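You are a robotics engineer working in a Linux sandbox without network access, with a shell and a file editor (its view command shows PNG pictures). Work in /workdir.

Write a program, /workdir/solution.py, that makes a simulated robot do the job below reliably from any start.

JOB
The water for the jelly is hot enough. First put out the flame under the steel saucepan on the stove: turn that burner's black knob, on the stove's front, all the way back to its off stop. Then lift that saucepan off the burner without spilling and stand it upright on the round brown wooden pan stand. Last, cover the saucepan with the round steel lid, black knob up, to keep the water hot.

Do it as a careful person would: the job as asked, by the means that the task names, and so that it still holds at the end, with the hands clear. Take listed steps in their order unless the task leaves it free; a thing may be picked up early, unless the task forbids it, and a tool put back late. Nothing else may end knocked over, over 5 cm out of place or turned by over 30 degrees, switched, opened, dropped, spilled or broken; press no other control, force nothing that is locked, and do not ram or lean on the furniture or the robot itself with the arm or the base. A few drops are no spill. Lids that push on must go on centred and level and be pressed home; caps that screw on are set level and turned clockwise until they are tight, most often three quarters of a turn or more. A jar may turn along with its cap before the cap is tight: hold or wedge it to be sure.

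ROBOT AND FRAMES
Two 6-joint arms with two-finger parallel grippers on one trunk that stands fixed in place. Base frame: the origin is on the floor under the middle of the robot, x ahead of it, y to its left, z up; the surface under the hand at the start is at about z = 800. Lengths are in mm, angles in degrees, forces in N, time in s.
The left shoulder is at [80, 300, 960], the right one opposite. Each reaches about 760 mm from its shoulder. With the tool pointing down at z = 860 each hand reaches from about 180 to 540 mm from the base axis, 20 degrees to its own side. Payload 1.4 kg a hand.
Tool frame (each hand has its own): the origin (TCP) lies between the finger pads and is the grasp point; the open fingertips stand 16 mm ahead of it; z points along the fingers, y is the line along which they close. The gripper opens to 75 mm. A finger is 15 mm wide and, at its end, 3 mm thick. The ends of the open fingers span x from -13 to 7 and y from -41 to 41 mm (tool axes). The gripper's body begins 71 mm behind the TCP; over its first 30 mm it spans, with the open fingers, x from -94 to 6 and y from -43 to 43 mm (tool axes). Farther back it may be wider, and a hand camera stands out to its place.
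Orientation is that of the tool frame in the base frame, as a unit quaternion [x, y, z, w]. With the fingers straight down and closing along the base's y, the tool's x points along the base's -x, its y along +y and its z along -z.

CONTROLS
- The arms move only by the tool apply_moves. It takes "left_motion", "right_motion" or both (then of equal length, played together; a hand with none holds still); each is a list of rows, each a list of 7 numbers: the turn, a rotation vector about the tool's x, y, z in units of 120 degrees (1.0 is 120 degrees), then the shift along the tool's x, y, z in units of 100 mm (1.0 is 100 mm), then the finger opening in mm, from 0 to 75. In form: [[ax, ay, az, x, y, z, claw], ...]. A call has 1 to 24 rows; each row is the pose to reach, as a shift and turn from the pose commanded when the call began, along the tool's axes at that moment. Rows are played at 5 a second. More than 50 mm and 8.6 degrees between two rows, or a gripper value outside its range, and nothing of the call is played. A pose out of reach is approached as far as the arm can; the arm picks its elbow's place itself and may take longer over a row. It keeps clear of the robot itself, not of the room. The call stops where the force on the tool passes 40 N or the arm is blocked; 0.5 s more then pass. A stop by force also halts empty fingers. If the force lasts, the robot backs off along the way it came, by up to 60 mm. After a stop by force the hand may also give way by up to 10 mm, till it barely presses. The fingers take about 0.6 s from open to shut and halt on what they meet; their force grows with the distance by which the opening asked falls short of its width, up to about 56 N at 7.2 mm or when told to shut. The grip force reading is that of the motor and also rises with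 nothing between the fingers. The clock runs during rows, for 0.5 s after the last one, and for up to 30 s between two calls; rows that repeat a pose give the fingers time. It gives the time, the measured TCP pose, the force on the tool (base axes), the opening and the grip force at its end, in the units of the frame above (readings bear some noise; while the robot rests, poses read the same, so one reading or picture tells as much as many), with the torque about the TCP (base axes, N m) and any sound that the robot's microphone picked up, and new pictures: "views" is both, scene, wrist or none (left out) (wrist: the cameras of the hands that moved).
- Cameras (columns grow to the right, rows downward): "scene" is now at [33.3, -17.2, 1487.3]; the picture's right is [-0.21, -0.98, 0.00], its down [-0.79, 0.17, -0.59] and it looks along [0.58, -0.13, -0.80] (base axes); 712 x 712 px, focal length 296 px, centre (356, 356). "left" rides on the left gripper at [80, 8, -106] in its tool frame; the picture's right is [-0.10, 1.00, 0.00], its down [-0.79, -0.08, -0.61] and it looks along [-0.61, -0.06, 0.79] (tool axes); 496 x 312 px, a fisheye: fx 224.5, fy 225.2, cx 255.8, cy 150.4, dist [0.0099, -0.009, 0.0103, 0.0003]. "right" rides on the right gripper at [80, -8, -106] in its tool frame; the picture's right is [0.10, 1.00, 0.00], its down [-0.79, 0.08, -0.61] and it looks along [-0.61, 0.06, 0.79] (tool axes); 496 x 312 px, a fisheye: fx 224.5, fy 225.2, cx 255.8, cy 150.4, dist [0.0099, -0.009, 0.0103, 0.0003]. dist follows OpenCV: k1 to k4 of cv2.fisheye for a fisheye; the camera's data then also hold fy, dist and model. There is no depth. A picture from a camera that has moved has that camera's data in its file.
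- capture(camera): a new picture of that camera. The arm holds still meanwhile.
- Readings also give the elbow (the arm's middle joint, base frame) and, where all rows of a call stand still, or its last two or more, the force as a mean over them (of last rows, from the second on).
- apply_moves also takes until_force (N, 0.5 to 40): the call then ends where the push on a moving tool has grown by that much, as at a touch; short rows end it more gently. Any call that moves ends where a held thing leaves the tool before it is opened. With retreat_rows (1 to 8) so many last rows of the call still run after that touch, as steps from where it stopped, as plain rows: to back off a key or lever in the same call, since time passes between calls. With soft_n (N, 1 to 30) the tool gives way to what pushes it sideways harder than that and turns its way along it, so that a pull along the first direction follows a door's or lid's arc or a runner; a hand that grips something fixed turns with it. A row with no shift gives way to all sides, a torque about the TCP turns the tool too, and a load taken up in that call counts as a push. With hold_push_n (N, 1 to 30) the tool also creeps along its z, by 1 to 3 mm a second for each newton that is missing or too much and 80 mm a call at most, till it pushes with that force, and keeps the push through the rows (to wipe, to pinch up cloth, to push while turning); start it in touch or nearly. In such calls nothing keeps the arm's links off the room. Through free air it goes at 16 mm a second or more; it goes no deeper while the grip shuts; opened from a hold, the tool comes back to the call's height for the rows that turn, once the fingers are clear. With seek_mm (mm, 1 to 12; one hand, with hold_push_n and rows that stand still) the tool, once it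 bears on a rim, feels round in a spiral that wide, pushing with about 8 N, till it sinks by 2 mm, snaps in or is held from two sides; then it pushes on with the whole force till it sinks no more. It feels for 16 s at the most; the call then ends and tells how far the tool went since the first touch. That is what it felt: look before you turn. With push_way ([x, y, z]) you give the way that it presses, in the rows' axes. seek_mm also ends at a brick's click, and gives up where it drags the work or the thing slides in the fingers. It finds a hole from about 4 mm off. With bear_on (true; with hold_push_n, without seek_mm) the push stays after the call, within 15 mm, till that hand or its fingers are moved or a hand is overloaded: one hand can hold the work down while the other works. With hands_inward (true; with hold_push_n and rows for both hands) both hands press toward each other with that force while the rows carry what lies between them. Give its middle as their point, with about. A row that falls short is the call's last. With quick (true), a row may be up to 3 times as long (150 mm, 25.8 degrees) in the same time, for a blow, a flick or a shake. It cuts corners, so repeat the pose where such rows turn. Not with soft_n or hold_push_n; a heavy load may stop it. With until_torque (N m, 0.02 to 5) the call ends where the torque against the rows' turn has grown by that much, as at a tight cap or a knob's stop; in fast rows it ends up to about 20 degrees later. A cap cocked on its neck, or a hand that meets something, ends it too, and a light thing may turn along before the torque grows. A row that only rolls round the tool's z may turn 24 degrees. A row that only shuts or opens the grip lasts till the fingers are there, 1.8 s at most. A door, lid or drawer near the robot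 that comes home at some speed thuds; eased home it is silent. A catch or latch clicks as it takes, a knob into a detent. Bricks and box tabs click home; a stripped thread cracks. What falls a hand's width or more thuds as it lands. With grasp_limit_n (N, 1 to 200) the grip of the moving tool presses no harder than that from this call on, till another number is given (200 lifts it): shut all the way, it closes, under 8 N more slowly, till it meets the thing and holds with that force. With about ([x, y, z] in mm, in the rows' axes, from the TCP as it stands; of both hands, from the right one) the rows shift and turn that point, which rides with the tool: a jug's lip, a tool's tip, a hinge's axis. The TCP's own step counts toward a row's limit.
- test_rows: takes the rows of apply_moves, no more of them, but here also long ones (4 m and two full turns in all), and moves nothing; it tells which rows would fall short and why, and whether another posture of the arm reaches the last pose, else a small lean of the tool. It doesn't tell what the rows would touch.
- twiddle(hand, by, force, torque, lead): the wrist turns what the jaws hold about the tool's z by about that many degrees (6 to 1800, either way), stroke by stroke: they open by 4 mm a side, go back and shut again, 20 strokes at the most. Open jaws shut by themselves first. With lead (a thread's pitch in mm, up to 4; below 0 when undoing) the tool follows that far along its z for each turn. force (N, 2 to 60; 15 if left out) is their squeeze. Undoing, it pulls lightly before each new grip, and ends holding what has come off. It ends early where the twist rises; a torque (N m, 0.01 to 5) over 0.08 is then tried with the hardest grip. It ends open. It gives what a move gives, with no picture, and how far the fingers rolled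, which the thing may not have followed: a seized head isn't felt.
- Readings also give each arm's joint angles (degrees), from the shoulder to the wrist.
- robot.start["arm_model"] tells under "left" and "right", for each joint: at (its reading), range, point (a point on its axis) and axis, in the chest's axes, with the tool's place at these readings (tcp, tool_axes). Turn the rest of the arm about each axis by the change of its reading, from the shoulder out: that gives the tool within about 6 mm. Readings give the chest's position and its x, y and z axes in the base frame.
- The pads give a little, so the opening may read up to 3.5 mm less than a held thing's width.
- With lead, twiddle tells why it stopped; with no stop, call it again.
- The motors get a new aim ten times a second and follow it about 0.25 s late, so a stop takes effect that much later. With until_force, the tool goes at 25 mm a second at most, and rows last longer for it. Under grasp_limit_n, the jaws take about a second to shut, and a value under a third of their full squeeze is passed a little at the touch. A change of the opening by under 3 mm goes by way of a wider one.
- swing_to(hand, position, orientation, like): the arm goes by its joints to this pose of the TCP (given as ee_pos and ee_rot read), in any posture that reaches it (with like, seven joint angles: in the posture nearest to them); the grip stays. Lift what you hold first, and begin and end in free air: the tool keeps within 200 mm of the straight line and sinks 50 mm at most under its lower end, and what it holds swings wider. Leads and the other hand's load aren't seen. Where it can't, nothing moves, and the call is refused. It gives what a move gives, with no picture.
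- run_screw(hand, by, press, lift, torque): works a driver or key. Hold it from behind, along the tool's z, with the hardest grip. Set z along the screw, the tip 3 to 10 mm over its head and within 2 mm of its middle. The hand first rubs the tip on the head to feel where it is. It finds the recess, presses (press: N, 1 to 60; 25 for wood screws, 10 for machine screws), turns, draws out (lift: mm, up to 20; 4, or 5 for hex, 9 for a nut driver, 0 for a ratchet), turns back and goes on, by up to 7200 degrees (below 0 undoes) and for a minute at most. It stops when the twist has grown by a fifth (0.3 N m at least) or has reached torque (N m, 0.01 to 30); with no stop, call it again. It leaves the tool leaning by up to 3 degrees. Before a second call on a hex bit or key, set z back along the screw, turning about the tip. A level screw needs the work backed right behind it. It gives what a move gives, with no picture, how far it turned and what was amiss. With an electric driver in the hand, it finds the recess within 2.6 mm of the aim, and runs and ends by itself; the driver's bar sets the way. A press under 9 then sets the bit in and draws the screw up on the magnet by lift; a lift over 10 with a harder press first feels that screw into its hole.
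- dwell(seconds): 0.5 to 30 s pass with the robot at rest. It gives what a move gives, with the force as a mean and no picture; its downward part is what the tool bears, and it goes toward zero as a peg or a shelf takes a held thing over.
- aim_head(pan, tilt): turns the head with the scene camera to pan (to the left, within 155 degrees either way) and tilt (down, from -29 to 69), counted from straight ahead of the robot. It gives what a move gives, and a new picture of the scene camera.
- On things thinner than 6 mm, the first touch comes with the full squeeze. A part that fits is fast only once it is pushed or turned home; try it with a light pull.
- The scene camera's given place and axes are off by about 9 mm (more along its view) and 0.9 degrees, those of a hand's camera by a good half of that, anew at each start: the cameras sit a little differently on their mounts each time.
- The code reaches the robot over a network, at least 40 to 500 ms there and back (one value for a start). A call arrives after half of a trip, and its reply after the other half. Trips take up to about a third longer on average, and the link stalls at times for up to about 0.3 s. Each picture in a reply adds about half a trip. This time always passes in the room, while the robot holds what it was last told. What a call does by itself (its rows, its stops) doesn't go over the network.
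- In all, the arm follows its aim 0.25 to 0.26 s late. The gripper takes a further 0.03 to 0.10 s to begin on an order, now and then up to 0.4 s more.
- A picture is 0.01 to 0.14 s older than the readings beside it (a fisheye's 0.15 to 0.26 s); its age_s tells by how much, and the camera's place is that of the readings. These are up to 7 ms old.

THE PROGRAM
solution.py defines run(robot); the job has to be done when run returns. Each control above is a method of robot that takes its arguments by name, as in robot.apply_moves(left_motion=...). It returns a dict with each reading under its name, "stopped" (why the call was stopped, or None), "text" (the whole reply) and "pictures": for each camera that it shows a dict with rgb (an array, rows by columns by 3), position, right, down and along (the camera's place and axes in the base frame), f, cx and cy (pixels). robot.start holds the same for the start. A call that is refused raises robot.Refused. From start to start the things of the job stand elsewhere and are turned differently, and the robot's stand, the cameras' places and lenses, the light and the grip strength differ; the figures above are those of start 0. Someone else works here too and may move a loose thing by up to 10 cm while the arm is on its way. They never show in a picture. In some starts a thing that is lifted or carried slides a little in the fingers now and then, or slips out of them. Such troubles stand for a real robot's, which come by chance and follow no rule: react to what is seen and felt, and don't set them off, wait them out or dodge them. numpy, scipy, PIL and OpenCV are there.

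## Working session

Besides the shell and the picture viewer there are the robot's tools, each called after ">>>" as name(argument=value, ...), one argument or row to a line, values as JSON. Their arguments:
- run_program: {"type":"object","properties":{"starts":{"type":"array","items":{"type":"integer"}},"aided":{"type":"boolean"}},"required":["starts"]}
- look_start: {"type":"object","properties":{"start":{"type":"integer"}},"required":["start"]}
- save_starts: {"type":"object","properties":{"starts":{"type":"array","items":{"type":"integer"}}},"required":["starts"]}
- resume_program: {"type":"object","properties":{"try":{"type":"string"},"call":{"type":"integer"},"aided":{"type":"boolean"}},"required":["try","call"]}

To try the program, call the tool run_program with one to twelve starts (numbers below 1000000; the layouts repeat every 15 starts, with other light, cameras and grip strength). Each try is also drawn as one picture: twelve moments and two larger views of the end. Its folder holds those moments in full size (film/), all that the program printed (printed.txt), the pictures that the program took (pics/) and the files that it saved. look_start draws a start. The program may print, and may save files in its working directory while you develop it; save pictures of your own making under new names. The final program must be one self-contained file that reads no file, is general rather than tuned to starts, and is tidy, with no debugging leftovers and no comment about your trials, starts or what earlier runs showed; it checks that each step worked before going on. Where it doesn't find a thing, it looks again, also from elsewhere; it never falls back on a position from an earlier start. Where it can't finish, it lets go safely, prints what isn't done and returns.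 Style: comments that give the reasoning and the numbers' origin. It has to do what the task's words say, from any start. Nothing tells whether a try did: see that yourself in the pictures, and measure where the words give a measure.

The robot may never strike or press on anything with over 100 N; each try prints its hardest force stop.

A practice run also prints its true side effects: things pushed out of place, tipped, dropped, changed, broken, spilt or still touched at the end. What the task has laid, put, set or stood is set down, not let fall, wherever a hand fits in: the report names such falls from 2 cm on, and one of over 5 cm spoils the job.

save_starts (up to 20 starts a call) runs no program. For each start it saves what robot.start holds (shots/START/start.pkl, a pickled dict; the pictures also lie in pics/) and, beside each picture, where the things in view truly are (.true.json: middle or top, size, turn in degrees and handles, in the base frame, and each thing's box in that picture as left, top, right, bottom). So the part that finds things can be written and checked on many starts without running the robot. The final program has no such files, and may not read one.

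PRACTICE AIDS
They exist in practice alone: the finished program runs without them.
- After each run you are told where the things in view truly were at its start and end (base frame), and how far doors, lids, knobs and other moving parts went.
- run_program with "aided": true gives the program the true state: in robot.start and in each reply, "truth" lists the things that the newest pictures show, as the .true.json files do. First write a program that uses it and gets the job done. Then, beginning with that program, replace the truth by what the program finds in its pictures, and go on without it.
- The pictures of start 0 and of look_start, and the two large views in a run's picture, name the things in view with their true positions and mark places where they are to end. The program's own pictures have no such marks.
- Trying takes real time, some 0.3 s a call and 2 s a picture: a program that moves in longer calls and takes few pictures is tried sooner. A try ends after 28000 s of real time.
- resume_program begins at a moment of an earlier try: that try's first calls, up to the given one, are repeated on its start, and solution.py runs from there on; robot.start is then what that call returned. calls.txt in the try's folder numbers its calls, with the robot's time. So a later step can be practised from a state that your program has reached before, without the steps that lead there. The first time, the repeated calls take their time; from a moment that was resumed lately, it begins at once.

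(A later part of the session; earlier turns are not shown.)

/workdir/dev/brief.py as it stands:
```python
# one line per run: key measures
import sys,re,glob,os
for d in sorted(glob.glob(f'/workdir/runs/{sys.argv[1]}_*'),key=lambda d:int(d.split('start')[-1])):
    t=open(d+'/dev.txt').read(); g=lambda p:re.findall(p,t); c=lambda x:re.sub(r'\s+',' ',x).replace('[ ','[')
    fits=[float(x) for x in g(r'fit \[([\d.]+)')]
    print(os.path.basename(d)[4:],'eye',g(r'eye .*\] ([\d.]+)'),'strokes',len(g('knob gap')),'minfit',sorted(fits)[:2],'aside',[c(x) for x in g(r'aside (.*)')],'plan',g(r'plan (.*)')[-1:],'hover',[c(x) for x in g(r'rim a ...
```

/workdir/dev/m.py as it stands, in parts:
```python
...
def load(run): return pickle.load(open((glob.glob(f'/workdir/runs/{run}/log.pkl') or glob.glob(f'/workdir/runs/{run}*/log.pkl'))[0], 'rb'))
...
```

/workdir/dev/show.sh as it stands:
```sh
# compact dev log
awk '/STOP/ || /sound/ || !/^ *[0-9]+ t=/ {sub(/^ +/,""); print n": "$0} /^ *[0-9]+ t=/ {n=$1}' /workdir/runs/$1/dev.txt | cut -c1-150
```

>>> run_program(
  starts=[3,7,5,9],
  aided=true,
)

```text
start 3: the program ran to its end; ended at 202 s after 154 calls; force stops 0; side effects: none; picture: runs/018_start3/film.png
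truly, at the start (base frame, mm): left burner knob middle [579.0, 53.0, 856.0], turned to 90.0 degrees (shut 0.0, open 140.0); steel saucepan middle [697.0, 56.0, 970.0], turned 175.0 degrees; wooden pan stand middle [418.0, 345.0, 807.0], turned -20.0 degrees; saucepan lid middle [464.0, 108.0, 816.0], turned 175.0 degrees; blue measuring spoon middle [444.0, -144.0, 808.0], turned 7.0 degrees; right burner knob middle [579.0, -302.0, 856.0], turned to 0.0 degrees (shut 0.0, open 140.0); round cake mould middle [645.0, 365.0, 829.0], turned -90.0 degrees; banana slice middle [596.0, 568.0, 818.0], turned -41.0 degrees; tea towel middle [448.0, -638.0, 803.0], its own corners [[281.0, -524.0, 801.0], [283.0, -529.0, 803.0], [290.0, -528.0, 804.0], [294.0, -528.0, 806.0]], 26% lying open; banana slice middle [596.0, 569.0, 809.0], turned -35.0 degrees; spoilt banana slice middle [634.0, 540.0, 809.0], turned 96.0 degrees; drip tray middle [757.0, -301.0, 884.0], turned -90.0 degrees; burner head middle [757.0, -301.0, 884.0], turned -90.0 degrees; pan support middle [757.0, -301.0, 901.0], turned -90.0 degrees; mango cube middle [654.0, 563.0, 825.0], turned -153.0 degrees; mango cube middle [654.0, 561.0, 812.0], turned -151.0 degrees
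truly, at the end (base frame, mm): left burner knob middle [579.0, 53.0, 856.0], turned to 8.6 degrees (shut 0.0, open 140.0); steel saucepan middle [387.0, 292.0, 871.0], turned -126.0 degrees; wooden pan stand middle [418.0, 345.0, 806.0], turned -20.0 degrees; saucepan lid middle [429.0, 349.0, 907.0], turned 167.0 degrees; tea towel middle [448.0, -638.0, 803.0], its own corners [[281.0, -524.0, 801.0], [283.0, -529.0, 803.0], [290.0, -528.0, 804.0], [294.0, -528.0, 806.0]], 26% lying open; banana slice middle [596.0, 568.0, 818.0], turned -41.0 degrees; banana slice middle [596.0, 569.0, 809.0], turned -35.0 degrees; banana slice middle [592.0, 613.0, 818.0], turned -84.0 degrees; banana slice middle [593.0, 611.0, 809.0], turned -76.0 degrees; right burner knob middle [579.0, -302.0, 856.0], turned to 0.0 degrees (shut 0.0, open 140.0); banana slice middle [602.0, 647.0, 818.0], turned 30.0 degrees; banana slice middle [602.0, 647.0, 809.0], turned 21.0 degrees; banana slice middle [627.0, 593.0, 816.0], turned -34.0 degrees; spoilt banana slice middle [634.0, 540.0, 809.0], turned 96.0 degrees; mango cube middle [654.0, 563.0, 825.0], turned -153.0 degrees; mango cube middle [654.0, 561.0, 812.0], turned -151.0 degrees
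truly, parts that move: left burner knob turns from 0 (shut) to 140 (open) degrees: 90 at the start, -0 to 90.2 on the way, 8.6 at the end; right burner knob turns from 0 (shut) to 140 (open) degrees: 0 at the start, 0 to 0 on the way, 0 at the end; right crockery cupboard door turns from 0 (shut) to 108 (open) degrees: 0 at the start, 0 to 0 on the way, 0 at the end
Mishap: the left arm stopped in row 9 (left hand): the held thing left the tool; the commanded pose is now the measured one
Done: the flame is out, and the pan stands covered on its stand.

start 7: the program ran to its end; ended at 208 s after 160 calls; force stops 0; side effects: none; picture: runs/018_start7/film.png
truly, at the start (base frame, mm): left burner knob middle [579.0, 3.0, 856.0], turned to 90.0 degrees (shut 0.0, open 140.0); steel saucepan middle [697.0, 6.0, 970.0], turned 175.0 degrees; wooden pan stand middle [409.0, 231.0, 807.0], turned 106.0 degrees; saucepan lid middle [422.0, -4.0, 816.0], turned 133.0 degrees; blue measuring spoon middle [444.0, -154.0, 808.0], turned 7.0 degrees; right burner knob middle [579.0, -352.0, 856.0], turned to 0.0 degrees (shut 0.0, open 140.0); round cake mould middle [645.0, 315.0, 829.0], turned -90.0 degrees; banana slice middle [596.0, 518.0, 818.0], turned -41.0 degrees; banana slice middle [596.0, 519.0, 809.0], turned -35.0 degrees; banana slice middle [592.0, 563.0, 818.0], turned -84.0 degrees; banana slice middle [593.0, 561.0, 809.0], turned -76.0 degrees; banana slice middle [627.0, 543.0, 816.0], turned -34.0 degrees; banana slice middle [623.0, 545.0, 808.0], turned -27.0 degrees; mango cube middle [658.0, 540.0, 826.0], turned 87.0 degrees; drip tray middle [757.0, -351.0, 884.0], turned -90.0 degrees; burner head middle [757.0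, -351.0, 884.0], turned -90.0 degrees
truly, at the end (base frame, mm): left burner knob middle [579.0, 3.0, 856.0], turned to 0.0 degrees (shut 0.0, open 140.0); steel saucepan middle [353.0, 182.0, 871.0], turned -130.0 degrees; wooden pan stand middle [409.0, 231.0, 806.0], turned 106.0 degrees; saucepan lid middle [399.0, 234.0, 907.0], turned 155.0 degrees; tea towel middle [448.0, -688.0, 803.0], its own corners [[281.0, -574.0, 801.0], [283.0, -579.0, 803.0], [290.0, -578.0, 804.0], [294.0, -578.0, 806.0]], 26% lying open; banana slice middle [596.0, 518.0, 818.0], turned -41.0 degrees; banana slice middle [592.0, 563.0, 818.0], turned -84.0 degrees; right burner knob middle [579.0, -352.0, 856.0], turned to 0.0 degrees (shut 0.0, open 140.0); banana slice middle [596.0, 519.0, 809.0], turned -35.0 degrees; banana slice middle [593.0, 561.0, 809.0], turned -76.0 degrees; banana slice middle [602.0, 597.0, 818.0], turned 30.0 degrees; banana slice middle [602.0, 597.0, 809.0], turned 21.0 degrees; banana slice middle [627.0, 543.0, 816.0], turned -34.0 degrees; spoilt banana slice middle [634.0, 490.0, 809.0], turned 96.0 degrees; mango cube middle [654.0, 513.0, 825.0], turned -153.0 degrees; kiwi slice middle [643.0, 592.0, 813.0], turned 170.0 degrees
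truly, parts that move: left burner knob turns from 0 (shut) to 140 (open) degrees: 90 at the start, -0 to 90.5 on the way, 0 at the end; right burner knob turns from 0 (shut) to 140 (open) degrees: 0 at the start, 0 to 0 on the way, 0 at the end; right crockery cupboard door turns from 0 (shut) to 108 (open) degrees: 0 at the start, 0 to 0 on the way, 0 at the end
Mishap: the left hand does not see the lid
Done: the flame is out, and the pan stands covered on its stand.

start 5: the program ran to its end; ended at 176 s after 130 calls; force stops 0; side effects: none; picture: runs/018_start5/film.png
truly, at the start (base frame, mm): left burner knob middle [529.0, 53.0, 856.0], turned to 90.0 degrees (shut 0.0, open 140.0); steel saucepan middle [647.0, 56.0, 970.0], turned 175.0 degrees; wooden pan stand middle [424.0, 79.0, 807.0], turned -102.0 degrees; saucepan lid middle [346.0, -119.0, 816.0], turned 100.0 degrees; blue measuring spoon middle [394.0, -315.0, 808.0], turned 7.0 degrees; right burner knob middle [529.0, -302.0, 856.0], turned to 0.0 degrees (shut 0.0, open 140.0); round cake mould middle [595.0, 365.0, 829.0], turned -90.0 degrees; drip tray middle [707.0, -301.0, 884.0], turned -90.0 degrees; burner head middle [707.0, -301.0, 884.0], turned -90.0 degrees; pan support middle [707.0, -301.0, 901.0], turned -90.0 degrees; banana slice middle [546.0, 568.0, 818.0], turned -41.0 degrees; spoilt banana slice middle [584.0, 540.0, 809.0], turned 96.0 degrees; banana slice middle [546.0, 569.0, 809.0], turned -35.0 degrees; mango cube middle [604.0, 563.0, 825.0], turned -153.0 degrees; mango cube middle [604.0, 561.0, 812.0], turned -151.0 degrees; mango cube middle [632.0, 541.0, 827.0], turned -113.0 degrees
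truly, at the end (base frame, mm): left burner knob middle [529.0, 53.0, 856.0], turned to 0.0 degrees (shut 0.0, open 140.0); steel saucepan middle [412.0, 10.0, 871.0], turned -96.0 degrees; wooden pan stand middle [424.0, 79.0, 806.0], turned -102.0 degrees; saucepan lid middle [423.0, 76.0, 907.0], turned 124.0 degrees; tea towel middle [398.0, -638.0, 803.0], its own corners [[231.0, -524.0, 801.0], [233.0, -529.0, 803.0], [240.0, -528.0, 804.0], [244.0, -528.0, 806.0]], 26% lying open; blue measuring spoon middle [394.0, -315.0, 808.0], turned 7.0 degrees; banana slice middle [546.0, 568.0, 818.0], turned -41.0 degrees; banana slice middle [542.0, 613.0, 818.0], turned -84.0 degrees; banana slice middle [543.0, 611.0, 809.0], turned -76.0 degrees; banana slice middle [552.0, 647.0, 818.0], turned 30.0 degrees; right burner knob middle [529.0, -302.0, 856.0], turned to 0.0 degrees (shut 0.0, open 140.0); banana slice middle [577.0, 593.0, 816.0], turned -34.0 degrees; spoilt banana slice middle [584.0, 540.0, 809.0], turned 96.0 degrees; mango cube middle [604.0, 563.0, 825.0], turned -153.0 degrees; mango cube middle [604.0, 561.0, 812.0], turned -151.0 degrees; mango cube middle [608.0, 590.0, 826.0], turned 87.0 degrees
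truly, parts that move: left burner knob turns from 0 (shut) to 140 (open) degrees: 90 at the start, -0 to 90.4 on the way, 0 at the end; right burner knob turns from 0 (shut) to 140 (open) degrees: 0 at the start, 0 to 0 on the way, 0 at the end; right crockery cupboard door turns from 0 (shut) to 108 (open) degrees: 0 at the start, 0 to 0 on the way, 0 at the end
Done: the flame is out, and the pan stands covered on its stand.

start 9: the program ran to its end; ended at 179 s after 137 calls; force stops 0; side effects: none; picture: runs/018_start9/film.png
truly, at the start (base frame, mm): left burner knob middle [579.0, 3.0, 856.0], turned to 90.0 degrees (shut 0.0, open 140.0); steel saucepan middle [697.0, 6.0, 970.0], turned 175.0 degrees; wooden pan stand middle [456.0, 198.0, 807.0], turned -5.0 degrees; saucepan lid middle [405.0, 12.0, 816.0], turned 168.0 degrees; blue measuring spoon middle [401.0, -232.0, 808.0], turned 7.0 degrees; right burner knob middle [579.0, -352.0, 856.0], turned to 0.0 degrees (shut 0.0, open 140.0); round cake mould middle [645.0, 315.0, 829.0], turned -90.0 degrees; banana slice middle [596.0, 518.0, 818.0], turned -41.0 degrees; banana slice middle [596.0, 519.0, 809.0], turned -35.0 degrees; spoilt banana slice middle [634.0, 490.0, 809.0], turned 96.0 degrees; banana slice middle [592.0, 563.0, 818.0], turned -84.0 degrees; banana slice middle [593.0, 561.0, 809.0], turned -76.0 degrees; banana slice middle [627.0, 543.0, 816.0], turned -34.0 degrees; mango cube middle [658.0, 540.0, 826.0], turned 87.0 degrees; drip tray middle [757.0, -351.0, 884.0], turned -90.0 degrees; burner head middle [757.0, -351.0, 884.0], turned -90.0 degrees
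truly, at the end (base frame, mm): left burner knob middle [579.0, 3.0, 856.0], turned to 0.0 degrees (shut 0.0, open 140.0); steel saucepan middle [387.0, 151.0, 870.0], turned -133.0 degrees; wooden pan stand middle [456.0, 198.0, 806.0], turned -5.0 degrees; saucepan lid middle [435.0, 201.0, 907.0], turned 154.0 degrees; tea towel middle [448.0, -688.0, 803.0], its own corners [[281.0, -574.0, 801.0], [283.0, -579.0, 803.0], [290.0, -578.0, 804.0], [294.0, -578.0, 806.0]], 26% lying open; blue measuring spoon middle [401.0, -232.0, 808.0], turned 7.0 degrees; right burner knob middle [579.0, -352.0, 856.0], turned to 0.0 degrees (shut 0.0, open 140.0); banana slice middle [596.0, 518.0, 818.0], turned -41.0 degrees; banana slice middle [592.0, 563.0, 818.0], turned -84.0 degrees; banana slice middle [596.0, 519.0, 809.0], turned -35.0 degrees; banana slice middle [593.0, 561.0, 809.0], turned -76.0 degrees; banana slice middle [602.0, 597.0, 818.0], turned 30.0 degrees; banana slice middle [602.0, 597.0, 809.0], turned 21.0 degrees; banana slice middle [627.0, 543.0, 816.0], turned -34.0 degrees; spoilt banana slice middle [634.0, 490.0, 809.0], turned 96.0 degrees; mango cube middle [654.0, 513.0, 825.0], turned -153.0 degrees
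truly, parts that move: left burner knob turns from 0 (shut) to 140 (open) degrees: 90 at the start, -0 to 90 on the way, 0 at the end; right burner knob turns from 0 (shut) to 140 (open) degrees: 0 at the start, 0 to 0 on the way, 0 at the end; right crockery cupboard door turns from 0 (shut) to 108 (open) degrees: 0 at the start, 0 to 0 on the way, 0 at the end
Done: the flame is out, and the pan stands covered on its stand.
```

```bash
cd /workdir/dev; python3 brief.py 018; sed -n 1,200p ../runs/018_start3/dev.txt | awk '/put_out_flame|knob/' | cut -c1-170
```

```text
start3 eye ['0.84', '0.83'] strokes 2 minfit [0.73, 0.74] aside [] plan ['16 left [(55, 15), (55, 7)]'] hover ['[2.6 -11.4 45. ]'] end ['[1.2 1.8 80. ]', '[9.8 4.1 80. ]'] laid ['[2. 0.7 2. ] 0.3085476'] lid ['[4. 3.5 26. ]'] ['the left arm stopped in row 9 (left hand): the held thing left the tool; the commanded pose is now the measured one'] ['stopped in row 9 (left hand): the held thing left the tool; the commanded pose is now the measured one']
start5 eye ['0.99', '0.85'] strokes 2 minfit [0.69, 0.69] aside [] plan ['1 left [(40, -56), (40, -32)]'] hover ['[-7.5 -4. 45. ]'] end ['[1.1 -0.1 80. ]', '[-1.4 2.4 80. ]'] laid ['[2.3 -0.8 2.7] 0.66379'] lid ['[7. -2. 26.]'] [] []
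start7 eye ['0.91', '0.87'] strokes 2 minfit [0.17, 0.18] aside [] plan ['20 left [(55, -33), (55, -11)]'] hover ['[-27.7 3.4 45. ]'] end ['[-6.7 6.9 80. ]', '[-7.4 5. 80. ]'] laid ['[1.7 -1. 2.1] 0.216176'] lid ['[4.4 1.6 26. ]'] ['the left hand does not see the lid'] []
start9 eye ['0.9', '0.91'] strokes 2 minfit [0.75, 0.76] aside [] plan ['-18 left [(60, -1), (60, -15)]'] hover ['[-0.4 6.5 45. ]'] end ['[-17.6 -4.2 80. ]', '[-18.5 4.1 80. ]'] laid ['[0.8 -0.4 2.1] 0.53800'] lid ['[3.3 2.1 26. ]'] [] []
  9 t=11.6 put_out_flame>survey aim_head PIC
 10 t=13.7 put_out_flame>swing swing_to l0 p=[416.8, 53.0, 1005.4] gap=74.9 F=[-4.1, 4.5, -2.3]
 11 t=14.7 put_out_flame>swing apply_moves l2 p=[418.4, 50.4, 971.0] gap=74.9 F=[0.2, -0.3, 2.1]
 12 t=16.1 put_out_flame>move apply_moves l4 p=[471.5, 51.3, 889.2] gap=74.9 F=[-4.5, 2.9, 0.5]
 13 t=16.9 put_out_flame>see_knob>see apply_moves l1 p=[472.2, 51.6, 889.0] gap=74.9 F=[-2.6, 1.7, 0.8] PIC
      knob [ 6.3  9.2 -9.7] 89 30 true 90.0
 14 t=18.6 put_out_flame>turn_knob>move apply_moves l5 p=[533.3, 60.4, 850.3] gap=74.9 F=[0.0, -0.2, 2.3]
 15 t=19.4 put_out_flame>turn_knob>move apply_moves l1 p=[529.9, 61.9, 845.7] gap=74.9 F=[-0.1, -0.8, 2.6]
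 16 t=20.2 put_out_flame>turn_knob>see_knob>see apply_moves l1 p=[529.9, 62.0, 845.6] gap=74.9 F=[-1.1, -0.4, 2.2] PIC
      knob [  7.5   4.4 -11.4] 91 17 true 90.0
 17 t=21.2 put_out_flame>turn_knob>move apply_moves l1 p=[549.9, 59.3, 842.1] gap=74.9 F=[-8.8, 1.7, 1.9]
 18 t=22.0 put_out_flame>turn_knob>move apply_moves l1 p=[552.5, 57.5, 844.9] gap=74.9 F=[-2.5, 0.8, -0.2]
 19 t=22.8 put_out_flame>turn_knob>see_knob>see apply_moves l1 p=[552.6, 57.5, 844.8] gap=74.9 F=[-2.6, 1.7, 0.8] PIC
      knob [ 6.6  3.4 -9.9] 91 17 true 90.0
 20 t=23.7 put_out_flame>turn_knob>move apply_moves l1 p=[566.4, 54.6, 848.2] gap=74.9 F=[-5.7, 1.2, 0.9]
 21 t=24.5 put_out_flame>turn_knob>move apply_moves l1 p=[566.5, 56.2, 844.7] gap=74.9 F=[-2.2, 0.6, 2.4]
 22 t=25.3 put_out_flame>turn_knob>see_knob>see apply_moves l1 p=[566.6, 56.3, 844.9] gap=74.9 F=[-3.9, 1.5, 1.6] PIC
      knob [ 6.7  3.7 -9.1] 91 26 true 90.0
 23 t=26.2 put_out_flame>turn_knob>move apply_moves l1 p=[567.3, 56.9, 845.2] gap=74.9 F=[1.7, -1.5, 1.1]
 24 t=30.2 put_out_flame>turn_knob>grip apply_moves l3 p=[567.7, 55.6, 846.3] gap=38.4 F=[-1.1, -0.1, 1.1]
      knob gap 38.4 at [-18.   -1.1  -0.6]
 25 t=33.2 put_out_flame>turn_knob apply_moves l12 p=[567.4, 57.6, 852.9] gap=38.4 F=[-2.3, 1.4, 1.3]
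       TRUE left burner knob [579.0, 53.0, 856.0] 34.3
 26 t=34.6 put_out_flame>turn_knob>grip apply_moves l3 p=[567.6, 57.9, 852.6] gap=74.9 F=[-5.3, 4.3, 1.9]
 27 t=36.7 put_out_flame>turn_knob>move apply_moves l7 p=[528.1, 60.4, 843.0] gap=74.9 F=[-1.6, 2.1, -1.6]
 28 t=37.5 put_out_flame>see_knob>see apply_moves l1 p=[528.0, 61.0, 843.0] gap=74.9 F=[1.1, -1.1, -3.0] PIC
      knob [ 7.4  5.7 -7.1] 36 21 true 34.3
 29 t=39.4 put_out_flame>turn_knob>move apply_moves l6 p=[532.9, 57.9, 850.1] gap=74.9 F=[4.7, -2.2, -1.3]
 30 t=40.2 put_out_flame>turn_knob>see_knob>see apply_moves l1 p=[532.8, 58.0, 849.9] gap=74.9 F=[3.9, -2.4, -2.4] PIC
      knob [  7.9   4.6 -10.7] 35 37 true 34.3
 31 t=41.1 put_out_flame>turn_knob>move apply_moves l1 p=[550.8, 57.7, 854.1] gap=74.9 F=[-6.9, 2.1, 2.4]
 32 t=41.9 put_out_flame>turn_knob>move apply_moves l1 p=[552.5, 57.5, 845.8] gap=74.9 F=[-4.3, 1.6, 1.7]
 33 t=42.7 put_out_flame>turn_knob>see_knob>see apply_moves l1 p=[552.5, 57.5, 845.9] gap=74.9 F=[-4.2, 1.2, 1.3] PIC
      knob [  7.2   4.2 -10. ] 36 29 true 34.3
 34 t=43.6 put_out_flame>turn_knob>move apply_moves l1 p=[567.6, 55.8, 846.9] gap=74.9 F=[-7.6, 2.7, 2.2]
 35 t=44.4 put_out_flame>turn_knob>see_knob>see apply_moves l1 p=[567.9, 56.2, 847.1] gap=74.9 F=[-5.5, 2.2, 1.7] PIC
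      knob [ 6.7  3.8 -9.1] 36 30 true 34.3
 36 t=45.4 put_out_flame>turn_knob>move apply_moves l1 p=[567.4, 56.4, 847.1] gap=74.9 F=[-1.3, -0.4, -0.5]
 37 t=50.7 put_out_flame>turn_knob>grip apply_moves l3 p=[563.7, 54.9, 843.9] gap=21.6 F=[-2.3, 0.6, 1.1]
      knob gap 21.6 at [-22.   -1.9  -3. ]
 38 t=53.7 put_out_flame>turn_knob apply_moves l12 p=[561.0, 59.3, 847.5] gap=31.7 F=[-12.7, 9.1, 1.8]
       TRUE left burner knob [579.0, 53.0, 856.0] -0.0
 39 t=55.0 put_out_flame>turn_knob>grip apply_moves l3 p=[566.8, 59.2, 849.0] gap=74.9 F=[-3.3, 2.3, 0.8]
 40 t=57.0 put_out_flame>turn_knob>move apply_moves l7 p=[529.8, 58.3, 848.2] gap=74.9 F=[4.3, -3.7, -0.9]
 41 t=57.8 put_out_flame>see_knob>see apply_moves l1 p=[529.8, 58.5, 848.1] gap=74.9 F=[3.5, -2.9, -2.2] PIC
      knob [ 6.8  6.5 -7. ] -1 18 true -0.0
 42 t=60.2 put_out_flame>move apply_moves l7 p=[428.2, 60.0, 961.9] gap=74.9 F=[6.5, -4.4, 2.4]
 43 t=61.3 put_out_flame>park>swing>move apply_moves l2 p=[427.0, 61.9, 999.9] gap=74.9 F=[-1.5, 2.6, -3.6]
 44 t=63.0 put_out_flame>park>swing swing_to l0 p=[272.8, 513.0, 1004.4] gap=74.9 F=[3.1, 1.9, 1.3]
```

```bash
cd /workdir/dev; sh show.sh 018_start9 | sed -n '/resting/,/seat/p' | grep -v "plan \|fit " | cut -c1-140
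```

```text
54: resting [444.1 195.8 893. ] (np.float64(164.96908913795988), 90)
56: flame 0.0
59: pan in tool [-12.9  -2.9 108.7] [ 2.4 -1.6 -2.4]
61: pan in tool [-6.8 -3.4 55.4] [ 2.4 -1.8 -2.3]
63: pan in tool [-8.3 -3.9 10.4] [ 2.5 -1.9 -2.6]
65: pan in tool [-8.2  0.   9.2]
65: TRUE pan axis [765.8  -0.1] handle [ 616.    7. 1006.] tilt 0 yaw 175.0 z [912.0, 1027.0]
65: resting [ 479.2  175.  1076.9] (np.float64(161.90982063694983), 90)
66: state [ 479.2  175.  1076.9   90.     1. ]
66: TRUE pan axis [492.7 172.7] handle [ 483.   23. 1078.] tilt 6 yaw -96.0 z [965.0, 1111.0]
67: stand [-0.5 -0.1 -0. ]
67: resting [433.7 199.9 962.9] (np.float64(153.90311343862228), np.float64(93.0))
68: state [433.7 199.9 962.9  93.    1. ]
68: TRUE pan axis [447.8 199. ] handle [446.  49. 971.] tilt 5 yaw -93.0 z [860.0, 1001.0]
69: rim at hover [-0.4  6.5 45. ]
70: state [434.1 193.4 917.9  93.    0. ]
70: TRUE pan axis [443.8 194. ] handle [442.  44. 912.] tilt 4 yaw -93.0 z [811.0, 940.0]
71: rim down [-8.  -1.3  0. ]
71: stand [0. 0. 0.]
72: TRUE pan axis [435.6 193. ] handle [439.  43. 907.] tilt 0 yaw -91.0 z [813.0, 928.0]
76: rim at end [-17.6  -4.2  80. ]
76: TRUE pan axis [435.6 193. ] handle [439.  43. 907.] tilt 0 yaw -91.0 z [813.0, 928.0]
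76: TRUE wooden pan stand [456.0, 198.0, 806.0] 0 [800.0, 813.0]
78: turn by -45
81: flame 0.0
83: pan in tool [ -5.5   1.7 107.4] [-3.9 -3.6 92.2]
85: pan in tool [-7.5  2.5 59.2] [-3.  -3.4 92.5]
88: pan in tool [-3.6  0.   7.9] [-2.4 -3.6 91.4]
92: pan in tool [-7.8 -1.7  9.9]
92: TRUE pan axis [435.6 193. ] handle [439.  43. 907.] tilt 0 yaw -91.0 z [813.0, 928.0]
93: state [425.1 194.5 903.4 -45.    0. ]
93: TRUE pan axis [432.8 202.7] handle [335.  89. 908.] tilt 1 yaw -133.0 z [812.0, 931.0]
94: TRUE pan axis [433.8 201.7] handle [336.  88. 907.] tilt 0 yaw -133.0 z [813.0, 928.0]
98: rim at end [-18.5   4.1  80. ]
98: TRUE pan axis [433.8 201.7] handle [336.  88. 907.] tilt 0 yaw -133.0 z [813.0, 928.0]
98: TRUE wooden pan stand [456.0, 198.0, 806.0] 0 [800.0, 813.0]
104: seat [431.6 203.  894.5] [ 1.1  0.3 57. ]
```

```bash
cd /workdir/dev; python3 - <<'E'
import pickle,numpy as np
L=pickle.load(open('../runs/018_start3/log.pkl','rb'))
for i,e in enumerate(L):
    r=e['rep']; T={t['name']:t for t in r.get('truth') or []}
    if i>60 and 'left burner knob' in T or (i>98 and 'saucepan lid' in T): print(i,e['who'][-36:],T.get('left burner knob',{}).get('now'),T.get('saucepan lid',{}).get('centre'),r.get('left_ee_pos'))
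E
sed -n '/turn by/,$p' ../runs/018_start3/dev.txt | awk '$1>=99 && $1<=135 && /t=/' | cut -c1-190
```

```text
61 n>carry_pan>lower_pan>set_down>carry 0.0 [464.0, 108.0, 816.0] [271.8, 512.4, 1004.3]
62 move_pan>carry_pan>lower_pan 0.0 [464.0, 108.0, 816.0] None
63 move_pan>leave_pan>grip 0.0 [464.0, 108.0, 816.0] [271.8, 512.3, 1004.3]
64 move_pan>leave_pan>back_off>move 0.0 [464.0, 108.0, 816.0] [271.8, 512.3, 1004.2]
65 move_pan>leave_pan>park>swing>move 0.0 [464.0, 108.0, 816.0] [271.7, 512.3, 1004.2]
66 move_pan>leave_pan>park>swing 0.0 [464.0, 108.0, 816.0] [271.2, 512.2, 1004.0]
67 move_pan>leave_pan>survey 0.0 [464.0, 108.0, 816.0] None
68 cover_pan 0.0 [464.0, 108.0, 816.0] None
69 cover_pan>survey 0.0 [464.0, 108.0, 816.0] None
70 _pan>turn_handle_away>take_pan>swing 0.0 [464.0, 108.0, 816.0] [271.1, 512.2, 1004.1]
71 _pan>turn_handle_away>take_pan>swing 0.0 [464.0, 108.0, 816.0] [271.3, 511.9, 1004.1]
72 urn_handle_away>take_pan>see_pan>see 0.0 [464.0, 108.0, 816.0] [271.3, 511.9, 1004.1]
73 r_pan>turn_handle_away>take_pan>move 0.0 [464.0, 108.0, 816.0] [271.3, 511.8, 1004.1]
74 urn_handle_away>take_pan>see_pan>see 0.0 [464.0, 108.0, 816.0] [271.3, 511.8, 1004.1]
75 r_pan>turn_handle_away>take_pan>move 8.6 [464.0, 108.0, 816.0] [271.2, 512.0, 1004.1]
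76 r_pan>turn_handle_away>take_pan>move 8.6 [464.0, 108.0, 816.0] [271.3, 511.8, 1004.1]
77 urn_handle_away>take_pan>see_pan>see 8.6 [464.0, 108.0, 816.0] [271.3, 511.8, 1004.1]
78 r_pan>turn_handle_away>take_pan>move 8.6 [464.0, 108.0, 816.0] [271.3, 511.8, 1004.1]
79 r_pan>turn_handle_away>take_pan>move 8.6 [464.0, 108.0, 816.0] [271.3, 511.8, 1004.1]
80 urn_handle_away>take_pan>see_pan>see 8.6 [464.0, 108.0, 816.0] [271.3, 511.8, 1004.1]
81 r_pan>turn_handle_away>take_pan>move 8.6 [464.0, 108.0, 816.0] [271.3, 511.8, 1004.1]
82 r_pan>turn_handle_away>take_pan>move 8.6 [464.0, 108.0, 816.0] [271.3, 511.8, 1004.2]
83 r_pan>turn_handle_away>take_pan>move 8.6 [464.0, 108.0, 816.0] [271.3, 511.8, 1004.2]
84 r_pan>turn_handle_away>take_pan>grip 8.6 [464.0, 108.0, 816.0] [271.3, 511.8, 1004.2]
85 cover_pan>turn_handle_away>carry 8.6 [464.0, 108.0, 816.0] [271.2, 511.7, 1004.2]
86 _pan>turn_handle_away>leave_pan>grip 8.6 [464.0, 108.0, 816.0] [271.2, 511.7, 1004.2]
87 _handle_away>leave_pan>back_off>move 8.6 [464.0, 108.0, 816.0] [271.4, 511.4, 1004.1]
88 andle_away>leave_pan>park>swing>move 8.6 [464.0, 108.0, 816.0] [271.4, 511.5, 1004.1]
89 urn_handle_away>leave_pan>park>swing 8.6 [464.0, 108.0, 816.0] [271.4, 511.4, 1004.2]
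90 an>turn_handle_away>leave_pan>survey 8.6 [464.0, 108.0, 816.0] None
91 cover_pan>survey 8.6 [464.0, 108.0, 816.0] None
92 cover_pan>see_seat>swing 8.6 [464.0, 108.0, 816.0] [382.1, 338.5, 1017.8]
93 cover_pan>see_seat>see_level>see 8.6 [464.0, 108.0, 816.0] [381.8, 338.3, 1017.7]
94 cover_pan>see_seat>move 8.6 [464.0, 108.0, 816.0] [412.8, 344.7, 956.3]
95 cover_pan>see_seat>move 8.6 [464.0, 108.0, 816.0] [412.5, 345.7, 950.2]
96 cover_pan>see_seat>see_level>see 8.6 [464.0, 108.0, 816.0] [412.5, 345.8, 950.2]
97 cover_pan>see_seat>move 8.6 [464.0, 108.0, 816.0] [418.3, 348.3, 929.9]
98 cover_pan>see_seat>see_level>see 8.6 [464.0, 108.0, 816.0] [418.0, 348.3, 929.3]
99 cover_pan>lift_lid>swing>move 8.6 [464.0, 108.0, 816.0] [416.6, 348.9, 995.3]
100 cover_pan>lift_lid>swing 8.6 [464.0, 108.0, 816.0] [409.4, 94.3, 1007.0]
101 cover_pan>lift_lid>swing 8.6 [464.0, 108.0, 816.0] [410.0, 91.9, 933.1]
102 cover_pan>lift_lid>see_level>see 8.6 [464.0, 108.0, 816.0] [410.0, 92.1, 932.9]
103 cover_pan>lift_lid>move 8.6 [464.0, 108.0, 816.0] [432.2, 110.9, 872.1]
104 cover_pan>lift_lid>see_level>see 8.6 [464.0, 108.0, 816.0] [432.2, 110.9, 872.1]
105 cover_pan>lift_lid>move 8.6 [464.0, 108.0, 816.0] [446.0, 113.5, 840.2]
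106 cover_pan>lift_lid>move 8.6 [464.0, 108.0, 816.0] [450.8, 111.2, 844.2]
107 cover_pan>lift_lid>see_level>see 8.6 [464.0, 108.0, 816.0] [450.9, 111.2, 844.1]
108 cover_pan>lift_lid>move 8.6 [464.0, 108.0, 816.0] [458.5, 112.7, 833.9]
109 cover_pan>lift_lid>see_level>see 8.6 [464.0, 108.0, 816.0] [458.5, 112.6, 834.0]
110 cover_pan>lift_lid>grip_lid>grip 8.6 [464.0, 108.0, 817.0] [459.5, 111.9, 833.9]
111 cover_pan>lift_lid>move 8.6 [441.0, 115.0, 816.0] [442.9, 113.2, 934.0]
112 withdraw>grip 8.6 [441.0, 115.0, 816.0] [442.6, 112.7, 933.8]
113 withdraw>back_off>move 8.6 [441.0, 115.0, 816.0] [393.3, 101.1, 996.7]
114 withdraw>park>swing 8.6 [441.0, 115.0, 816.0] [272.1, 513.5, 1005.2]
115 cover_pan 8.6 [441.0, 115.0, 816.0] None
116 cover_pan>survey 8.6 [441.0, 115.0, 816.0] None
117 cover_pan>see_seat>swing 8.6 [441.0, 115.0, 816.0] [381.5, 338.1, 1018.2]
118 cover_pan>see_seat>see_level>see 8.6 [441.0, 115.0, 816.0] [381.5, 338.0, 1018.1]
119 cover_pan>see_seat>move 8.6 [441.0, 115.0, 816.0] [412.3, 344.4, 956.1]
120 cover_pan>see_seat>move 8.6 [441.0, 115.0, 816.0] [414.5, 345.7, 952.1]
121 cover_pan>see_seat>see_level>see 8.6 [441.0, 115.0, 816.0] [414.4, 345.7, 952.1]
122 cover_pan>see_seat>move 8.6 [441.0, 115.0, 816.0] [417.4, 348.3, 928.3]
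123 cover_pan>see_seat>see_level>see 8.6 [441.0, 115.0, 816.0] [417.3, 348.4, 928.2]
124 cover_pan>lift_lid>swing>move 8.6 [441.0, 115.0, 816.0] [417.4, 348.2, 995.7]
125 cover_pan>lift_lid>swing 8.6 [441.0, 115.0, 816.0] [386.2, 101.0, 1005.4]
126 cover_pan>lift_lid>swing 8.6 [441.0, 115.0, 816.0] [386.6, 99.8, 933.2]
127 cover_pan>lift_lid>see_level>see 8.6 [441.0, 115.0, 816.0] [386.4, 99.6, 933.1]
128 cover_pan>lift_lid>move 8.6 [441.0, 115.0, 816.0] [408.8, 116.0, 872.0]
129 cover_pan>lift_lid>see_level>see 8.6 [441.0, 115.0, 816.0] [408.8, 116.1, 872.0]
130 cover_pan>lift_lid>move 8.6 [441.0, 115.0, 816.0] [426.7, 119.3, 844.9]
131 cover_pan>lift_lid>see_level>see 8.6 [441.0, 115.0, 816.0] [426.7, 119.4, 844.9]
132 cover_pan>lift_lid>move 8.6 [441.0, 115.0, 816.0] [431.0, 121.9, 827.6]
133 cover_pan>lift_lid>move 8.6 [441.0, 115.0, 816.0] [438.1, 117.3, 832.9]
134 cover_pan>lift_lid>move 8.6 [441.0, 115.0, 816.0] [438.0, 117.4, 832.9]
135 cover_pan>lift_lid>see_level>see 8.6 [441.0, 115.0, 816.0] [437.8, 117.8, 832.6]
136 cover_pan>lift_lid>grip_lid>grip 8.6 [441.0, 114.0, 816.0] [438.0, 118.5, 832.7]
137 cover_pan>lift_lid>move 8.6 [436.0, 116.0, 966.0] [433.8, 120.1, 983.2]
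138 cover_pan>lift_lid>see_lid_in_hand 8.6 [436.0, 116.0, 966.0] [433.8, 120.1, 983.4]
139 cover_pan 8.6 [436.0, 116.0, 967.0] None
140 cover_pan>move 8.6 [424.0, 347.0, 981.0] [419.5, 345.1, 993.1]
141 cover_pan>lay_lid>see_lid_in_hand 8.6 [424.0, 347.0, 981.0] [419.5, 345.1, 993.1]
142 cover_pan>lay_lid>move 8.6 [427.0, 349.0, 946.0] [422.0, 347.0, 958.7]
143 cover_pan>lay_lid>move 8.6 [426.0, 349.0, 938.0] [420.7, 347.2, 951.5]
144 cover_pan>lay_lid>see_lid_in_hand 8.6 [426.0, 349.0, 938.0] [420.7, 347.1, 951.4]
145 cover_pan>lay_lid>move 8.6 [427.0, 349.0, 915.0] [421.3, 347.5, 927.7]
146 cover_pan>lay_lid>move 8.6 [428.0, 350.0, 907.0] [423.1, 346.5, 919.7]
147 cover_pan>lay_lid>move 8.6 [429.0, 349.0, 907.0] [423.4, 347.5, 919.7]
148 cover_pan>lay_lid>move 8.6 [429.0, 349.0, 907.0] [423.4, 347.2, 919.7]
149 cover_pan>lay_lid>grip 8.6 [429.0, 349.0, 907.0] [421.6, 346.5, 916.6]
150 cover_pan>see_level>see 8.6 [429.0, 349.0, 907.0] [421.6, 346.5, 916.5]
151 cover_pan>back_off>move 8.6 [429.0, 349.0, 907.0] [386.2, 342.3, 956.7]
152 cover_pan>park>swing>move 8.6 [429.0, 349.0, 907.0] [386.3, 343.6, 1005.7]
153 cover_pan>park>swing 8.6 [429.0, 349.0, 907.0] [270.2, 509.9, 1003.9]
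154 cover_pan>survey 8.6 [429.0, 349.0, 907.0] None
 99 t=138.2 cover_pan>lift_lid>swing>move apply_moves l4 p=[416.6, 348.9, 995.3] gap=59.8 F=[-3.4, -1.7, -5.4]
100 t=139.5 cover_pan>lift_lid>swing swing_to l0 p=[409.4, 94.3, 1007.0] gap=59.8 F=[-3.5, 5.8, -3.7]
101 t=140.9 cover_pan>lift_lid>swing apply_moves l4 p=[410.0, 91.9, 933.1] gap=59.8 F=[3.5, -2.3, 2.0]
102 t=141.7 cover_pan>lift_lid>see_level>see apply_moves l1 p=[410.0, 92.1, 932.9] gap=59.8 F=[0.2, -0.5, 2.2] PIC
103 t=143.0 cover_pan>lift_lid>move apply_moves l3 p=[432.2, 110.9, 872.1] gap=59.8 F=[-2.5, 0.6, 1.3]
104 t=143.8 cover_pan>lift_lid>see_level>see apply_moves l1 p=[432.2, 110.9, 872.1] gap=59.8 F=[-0.9, -0.8, 1.6] PIC
105 t=144.9 cover_pan>lift_lid>move apply_moves l2 p=[446.0, 113.5, 840.2] gap=59.8 F=[-2.1, 0.3, 0.9]
106 t=145.7 cover_pan>lift_lid>move apply_moves l1 p=[450.8, 111.2, 844.2] gap=59.8 F=[-1.7, -0.5, 0.4]
107 t=146.5 cover_pan>lift_lid>see_level>see apply_moves l1 p=[450.9, 111.2, 844.1] gap=59.8 F=[-2.8, 0.1, 0.3] PIC
108 t=147.4 cover_pan>lift_lid>move apply_moves l1 p=[458.5, 112.7, 833.9] gap=59.8 F=[-3.6, 0.7, 2.2]
109 t=148.2 cover_pan>lift_lid>see_level>see apply_moves l1 p=[458.5, 112.6, 834.0] gap=59.8 F=[-3.4, 1.5, 1.0] PIC
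110 t=150.7 cover_pan>lift_lid>grip_lid>grip apply_moves l3 p=[459.5, 111.9, 833.9] gap=30.2 F=[-3.8, 0.9, 0.8]
111 t=153.1 cover_pan>lift_lid>move apply_moves l10 p=[442.9, 113.2, 934.0] gap=0.0 F=[3.2, -1.8, 1.8] STOP stopped in row 9 (left hand): the held thing left the tool; the commanded pose is 
112 t=154.7 withdraw>grip apply_moves l3 p=[442.6, 112.7, 933.8] gap=69.6 F=[-0.2, 0.3, 1.2]
113 t=156.1 withdraw>back_off>move apply_moves l4 p=[393.3, 101.1, 996.7] gap=69.6 F=[2.6, -0.7, -2.6]
114 t=157.8 withdraw>park>swing swing_to l0 p=[272.1, 513.5, 1005.2] gap=69.6 F=[2.7, 2.5, 1.5]
115 t=None cover_pan capture PIC
116 t=None cover_pan>survey capture PIC
117 t=160.6 cover_pan>see_seat>swing swing_to l0 p=[381.5, 338.1, 1018.2] gap=69.6 F=[2.7, 2.0, 0.5]
118 t=161.4 cover_pan>see_seat>see_level>see apply_moves l1 p=[381.5, 338.0, 1018.1] gap=59.8 F=[1.4, 0.9, 0.5] PIC
119 t=162.8 cover_pan>see_seat>move apply_moves l3 p=[412.3, 344.4, 956.1] gap=59.8 F=[-2.4, -0.5, 1.0]
120 t=163.6 cover_pan>see_seat>move apply_moves l1 p=[414.5, 345.7, 952.1] gap=59.8 F=[0.5, 0.0, 2.3]
121 t=164.3 cover_pan>see_seat>see_level>see apply_moves l1 p=[414.4, 345.7, 952.1] gap=59.8 F=[0.3, -0.7, 1.3] PIC
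122 t=165.3 cover_pan>see_seat>move apply_moves l1 p=[417.4, 348.3, 928.3] gap=59.8 F=[1.0, -1.1, 1.1]
123 t=166.1 cover_pan>see_seat>see_level>see apply_moves l1 p=[417.3, 348.4, 928.2] gap=59.8 F=[-0.1, -1.9, 0.9] PIC
124 t=167.7 cover_pan>lift_lid>swing>move apply_moves l4 p=[417.4, 348.2, 995.7] gap=59.8 F=[-1.5, -1.9, -3.4]
125 t=169.0 cover_pan>lift_lid>swing swing_to l0 p=[386.2, 101.0, 1005.4] gap=59.8 F=[-2.6, 4.1, -0.8]
126 t=170.4 cover_pan>lift_lid>swing apply_moves l4 p=[386.6, 99.8, 933.2] gap=59.8 F=[1.3, -2.1, 2.2]
127 t=171.2 cover_pan>lift_lid>see_level>see apply_moves l1 p=[386.4, 99.6, 933.1] gap=59.8 F=[0.0, 0.3, 1.9] PIC
128 t=172.5 cover_pan>lift_lid>move apply_moves l3 p=[408.8, 116.0, 872.0] gap=59.8 F=[-1.4, 0.5, 0.9]
129 t=173.3 cover_pan>lift_lid>see_level>see apply_moves l1 p=[408.8, 116.1, 872.0] gap=59.8 F=[-1.2, -0.5, 0.9] PIC
130 t=174.5 cover_pan>lift_lid>move apply_moves l2 p=[426.7, 119.3, 844.9] gap=59.8 F=[-0.7, -1.6, 1.8]
131 t=175.2 cover_pan>lift_lid>see_level>see apply_moves l1 p=[426.7, 119.4, 844.9] gap=59.8 F=[0.1, -0.4, 1.1] PIC
132 t=176.2 cover_pan>lift_lid>move apply_moves l1 p=[431.0, 121.9, 827.6] gap=59.8 F=[-3.2, 0.9, 0.1]
133 t=177.0 cover_pan>lift_lid>move apply_moves l1 p=[438.1, 117.3, 832.9] gap=59.8 F=[-1.1, 1.0, 0.1]
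134 t=177.8 cover_pan>lift_lid>move apply_moves l1 p=[438.0, 117.4, 832.9] gap=59.8 F=[2.0, -1.8, -0.8]
135 t=178.5 cover_pan>lift_lid>see_level>see apply_moves l1 p=[437.8, 117.8, 832.6] gap=59.8 F=[1.4, -1.1, 0.2] PIC
```

```bash
cd /workdir/dev; awk '$1>=59 && $1<=88 && /t=/ || /pan in tool|TRUE pan/' ../runs/018_start3/dev.txt | sed -n '/^ 61/,/^ 88/p' | cut -c1-170; python3 - <<'E'
import pickle,numpy as np
L=pickle.load(open('../runs/018_start3/log.pkl','rb'))
for i in (61,64,73,75,76): print(i,L[i]['rep']['right_joint angles'],L[i]['rep']['right_elbow'],L[i]['rep']['right_ee_rot'])
print([t for t in L[61]['rep']['truth'] if t['name']=='left burner knob'])
E
rm -f img/a.png; python3 m.py 2 1.0 1.0 018_start3:62,67
```

```text
 61 t=90.4 move_pan>carry_pan>lower_pan>set_down>carry apply_moves r20 p=[442.3, 187.6, 916.2] gap=13.4 F=[1.6, -0.3, 0.2]
       TRUE pan axis [418.  347.6] handle [450. 201. 907.] tilt 0 yaw -80.0 z [813.0, 928.0]
 62 t=None move_pan>carry_pan>lower_pan capture PIC
 63 t=92.4 move_pan>leave_pan>grip apply_moves r3 p=[443.3, 189.0, 919.0] gap=70.1 F=[-1.8, -1.4, 1.2]
       TRUE pan axis [418.  347.6] handle [450. 201. 907.] tilt 0 yaw -80.0 z [813.0, 928.0]
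 64 t=93.8 move_pan>leave_pan>back_off>move apply_moves r4 p=[461.0, 107.8, 929.5] gap=70.1 F=[6.3, 3.1, -1.9]
 65 t=95.1 move_pan>leave_pan>park>swing>move apply_moves r4 p=[459.5, 105.7, 1000.9] gap=70.1 F=[-2.4, 0.2, -2.6]
 66 t=96.8 move_pan>leave_pan>park>swing swing_to r0 p=[273.0, -512.1, 1004.6] gap=70.1 F=[4.6, -2.4, 2.6]
 67 t=None move_pan>leave_pan>survey capture PIC
       TRUE pan axis [418.  347.6] handle [450. 201. 907.] tilt 0 yaw -80.0 z [813.0, 928.0]
 68 t=None cover_pan capture PIC
 69 t=None cover_pan>survey capture PIC
 70 t=102.4 cover_pan>turn_handle_away>take_pan>swing swing_to r0 p=[474.5, 45.1, 1006.8] gap=70.1 F=[-4.7, -0.9, 0.1]
 71 t=103.6 cover_pan>turn_handle_away>take_pan>swing apply_moves r3 p=[477.7, 42.7, 952.0] gap=70.1 F=[-2.4, -0.3, 1.2]
 72 t=104.4 cover_pan>turn_handle_away>take_pan>see_pan>see apply_moves r1 p=[477.5, 42.8, 952.0] gap=70.1 F=[-0.9, -0.8, 1.5] PIC
 73 t=105.9 cover_pan>turn_handle_away>take_pan>move apply_moves r3 p=[484.5, 90.5, 940.2] gap=70.1 F=[-12.9, -3.8, -0.5]
 74 t=106.7 cover_pan>turn_handle_away>take_pan>see_pan>see apply_moves r1 p=[484.3, 90.7, 940.3] gap=70.1 F=[-7.8, -3.4, 1.1] PIC
      pan in tool [  3.3  -0.3 113.9] [  2.3   3.  101.6]
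 75 t=108.1 cover_pan>turn_handle_away>take_pan>move apply_moves r3 p=[452.9, 142.6, 910.6] gap=70.1 F=[0.2, -0.9, -0.9]
 76 t=108.9 cover_pan>turn_handle_away>take_pan>move apply_moves r1 p=[456.2, 143.3, 927.4] gap=70.1 F=[8.0, 3.9, -2.2]
 77 t=109.7 cover_pan>turn_handle_away>take_pan>see_pan>see apply_moves r1 p=[456.2, 143.2, 927.3] gap=70.1 F=[6.3, 2.9, -1.2] PIC
      pan in tool [-6.8 -0.4 55.1] [  2.3   2.5 100.9]
 78 t=110.9 cover_pan>turn_handle_away>take_pan>move apply_moves r2 p=[445.2, 184.1, 931.9] gap=70.1 F=[-7.1, -5.9, 2.6]
 79 t=111.7 cover_pan>turn_handle_away>take_pan>move apply_moves r1 p=[445.5, 185.5, 912.0] gap=70.1 F=[-6.9, -4.9, 0.4]
 80 t=112.5 cover_pan>turn_handle_away>take_pan>see_pan>see apply_moves r1 p=[445.6, 185.5, 912.0] gap=70.1 F=[-6.4, -3.7, 1.5] PIC
      pan in tool [-4.9  3.6 10.2] [  3.    3.  100.5]
 81 t=113.5 cover_pan>turn_handle_away>take_pan>move apply_moves r1 p=[444.0, 186.0, 907.8] gap=70.1 F=[4.7, 1.5, -1.3]
 82 t=114.3 cover_pan>turn_handle_away>take_pan>move apply_moves r1 p=[442.8, 186.0, 908.7] gap=70.1 F=[7.7, 5.6, -1.9]
 83 t=115.1 cover_pan>turn_handle_away>take_pan>move apply_moves r1 p=[442.4, 185.7, 916.1] gap=70.1 F=[7.7, 3.8, -2.1]
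 84 t=116.7 cover_pan>turn_handle_away>take_pan>grip apply_moves r3 p=[442.0, 186.1, 916.6] gap=13.7 F=[5.5, 1.8, 0.5]
      pan in tool [-8.5 -0.9 10.1]
       TRUE pan axis [418.  347.6] handle [450. 201. 907.] tilt 0 yaw -80.0 z [813.0, 928.0]
 85 t=121.9 cover_pan>turn_handle_away>carry apply_moves r23 p=[326.7, 217.5, 916.9] gap=13.7 F=[2.8, 3.7, 0.1]
       TRUE pan axis [428.2 347.8] handle [345. 223. 906.] tilt 0 yaw -126.0 z [812.0, 929.0]
 86 t=123.9 cover_pan>turn_handle_away>leave_pan>grip apply_moves r3 p=[327.7, 217.5, 916.6] gap=70.1 F=[-0.3, -0.4, -0.2]
       TRUE pan axis [428.2 347.8] handle [345. 223. 907.] tilt 0 yaw -126.0 z [813.0, 928.0]
 87 t=125.3 cover_pan>turn_handle_away>leave_pan>back_off>move apply_moves r4 p=[275.1, 146.0, 932.0] gap=70.1 F=[3.0, 5.1, -4.4]
 88 t=126.5 cover_pan>turn_handle_away>leave_pan>park>swing>move apply_moves r3 p=[274.8, 142.9, 1003.8] gap=70.1 F=[0.0, -0.3, -3.2]
61 [36.4, 67.5, 0.0, 52.2, 1.7, 28.1, 65.9] [271.9, -142.8, 1061.1] [-0.053, 0.787, 0.609, -0.085]
64 [28.4, 59.1, 0.0, 63.0, 9.2, 22.0, 55.5] [277.1, -182.9, 1095.0] [-0.046, 0.789, 0.607, -0.086]
73 [25.8, 72.6, 0.0, 30.9, 41.3, 17.3, 38.3] [304.9, -182.0, 1039.0] [-0.095, 0.783, 0.608, -0.094]
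75 [31.9, 65.2, 0.0, 56.4, 6.9, 23.2, 59.5] [280.2, -163.1, 1071.0] [-0.053, 0.787, 0.606, -0.102]
76 [31.8, 63.2, 0.0, 56.5, 6.9, 24.0, 59.1] [277.0, -165.1, 1079.0] [-0.061, 0.786, 0.609, -0.084]
[{'name': 'left burner knob', 'centre': [579.0, 53.0, 856.0], 'handles': [[563.0, 53.0, 856.0]], 'moves': 'turns', 'axis': [-1.0, 0.0, 0.0], 'pivot': [595.0, 53.0, 856.0], 'now': 0.0, 'shut_open': [0.0, 140.0]}]
```

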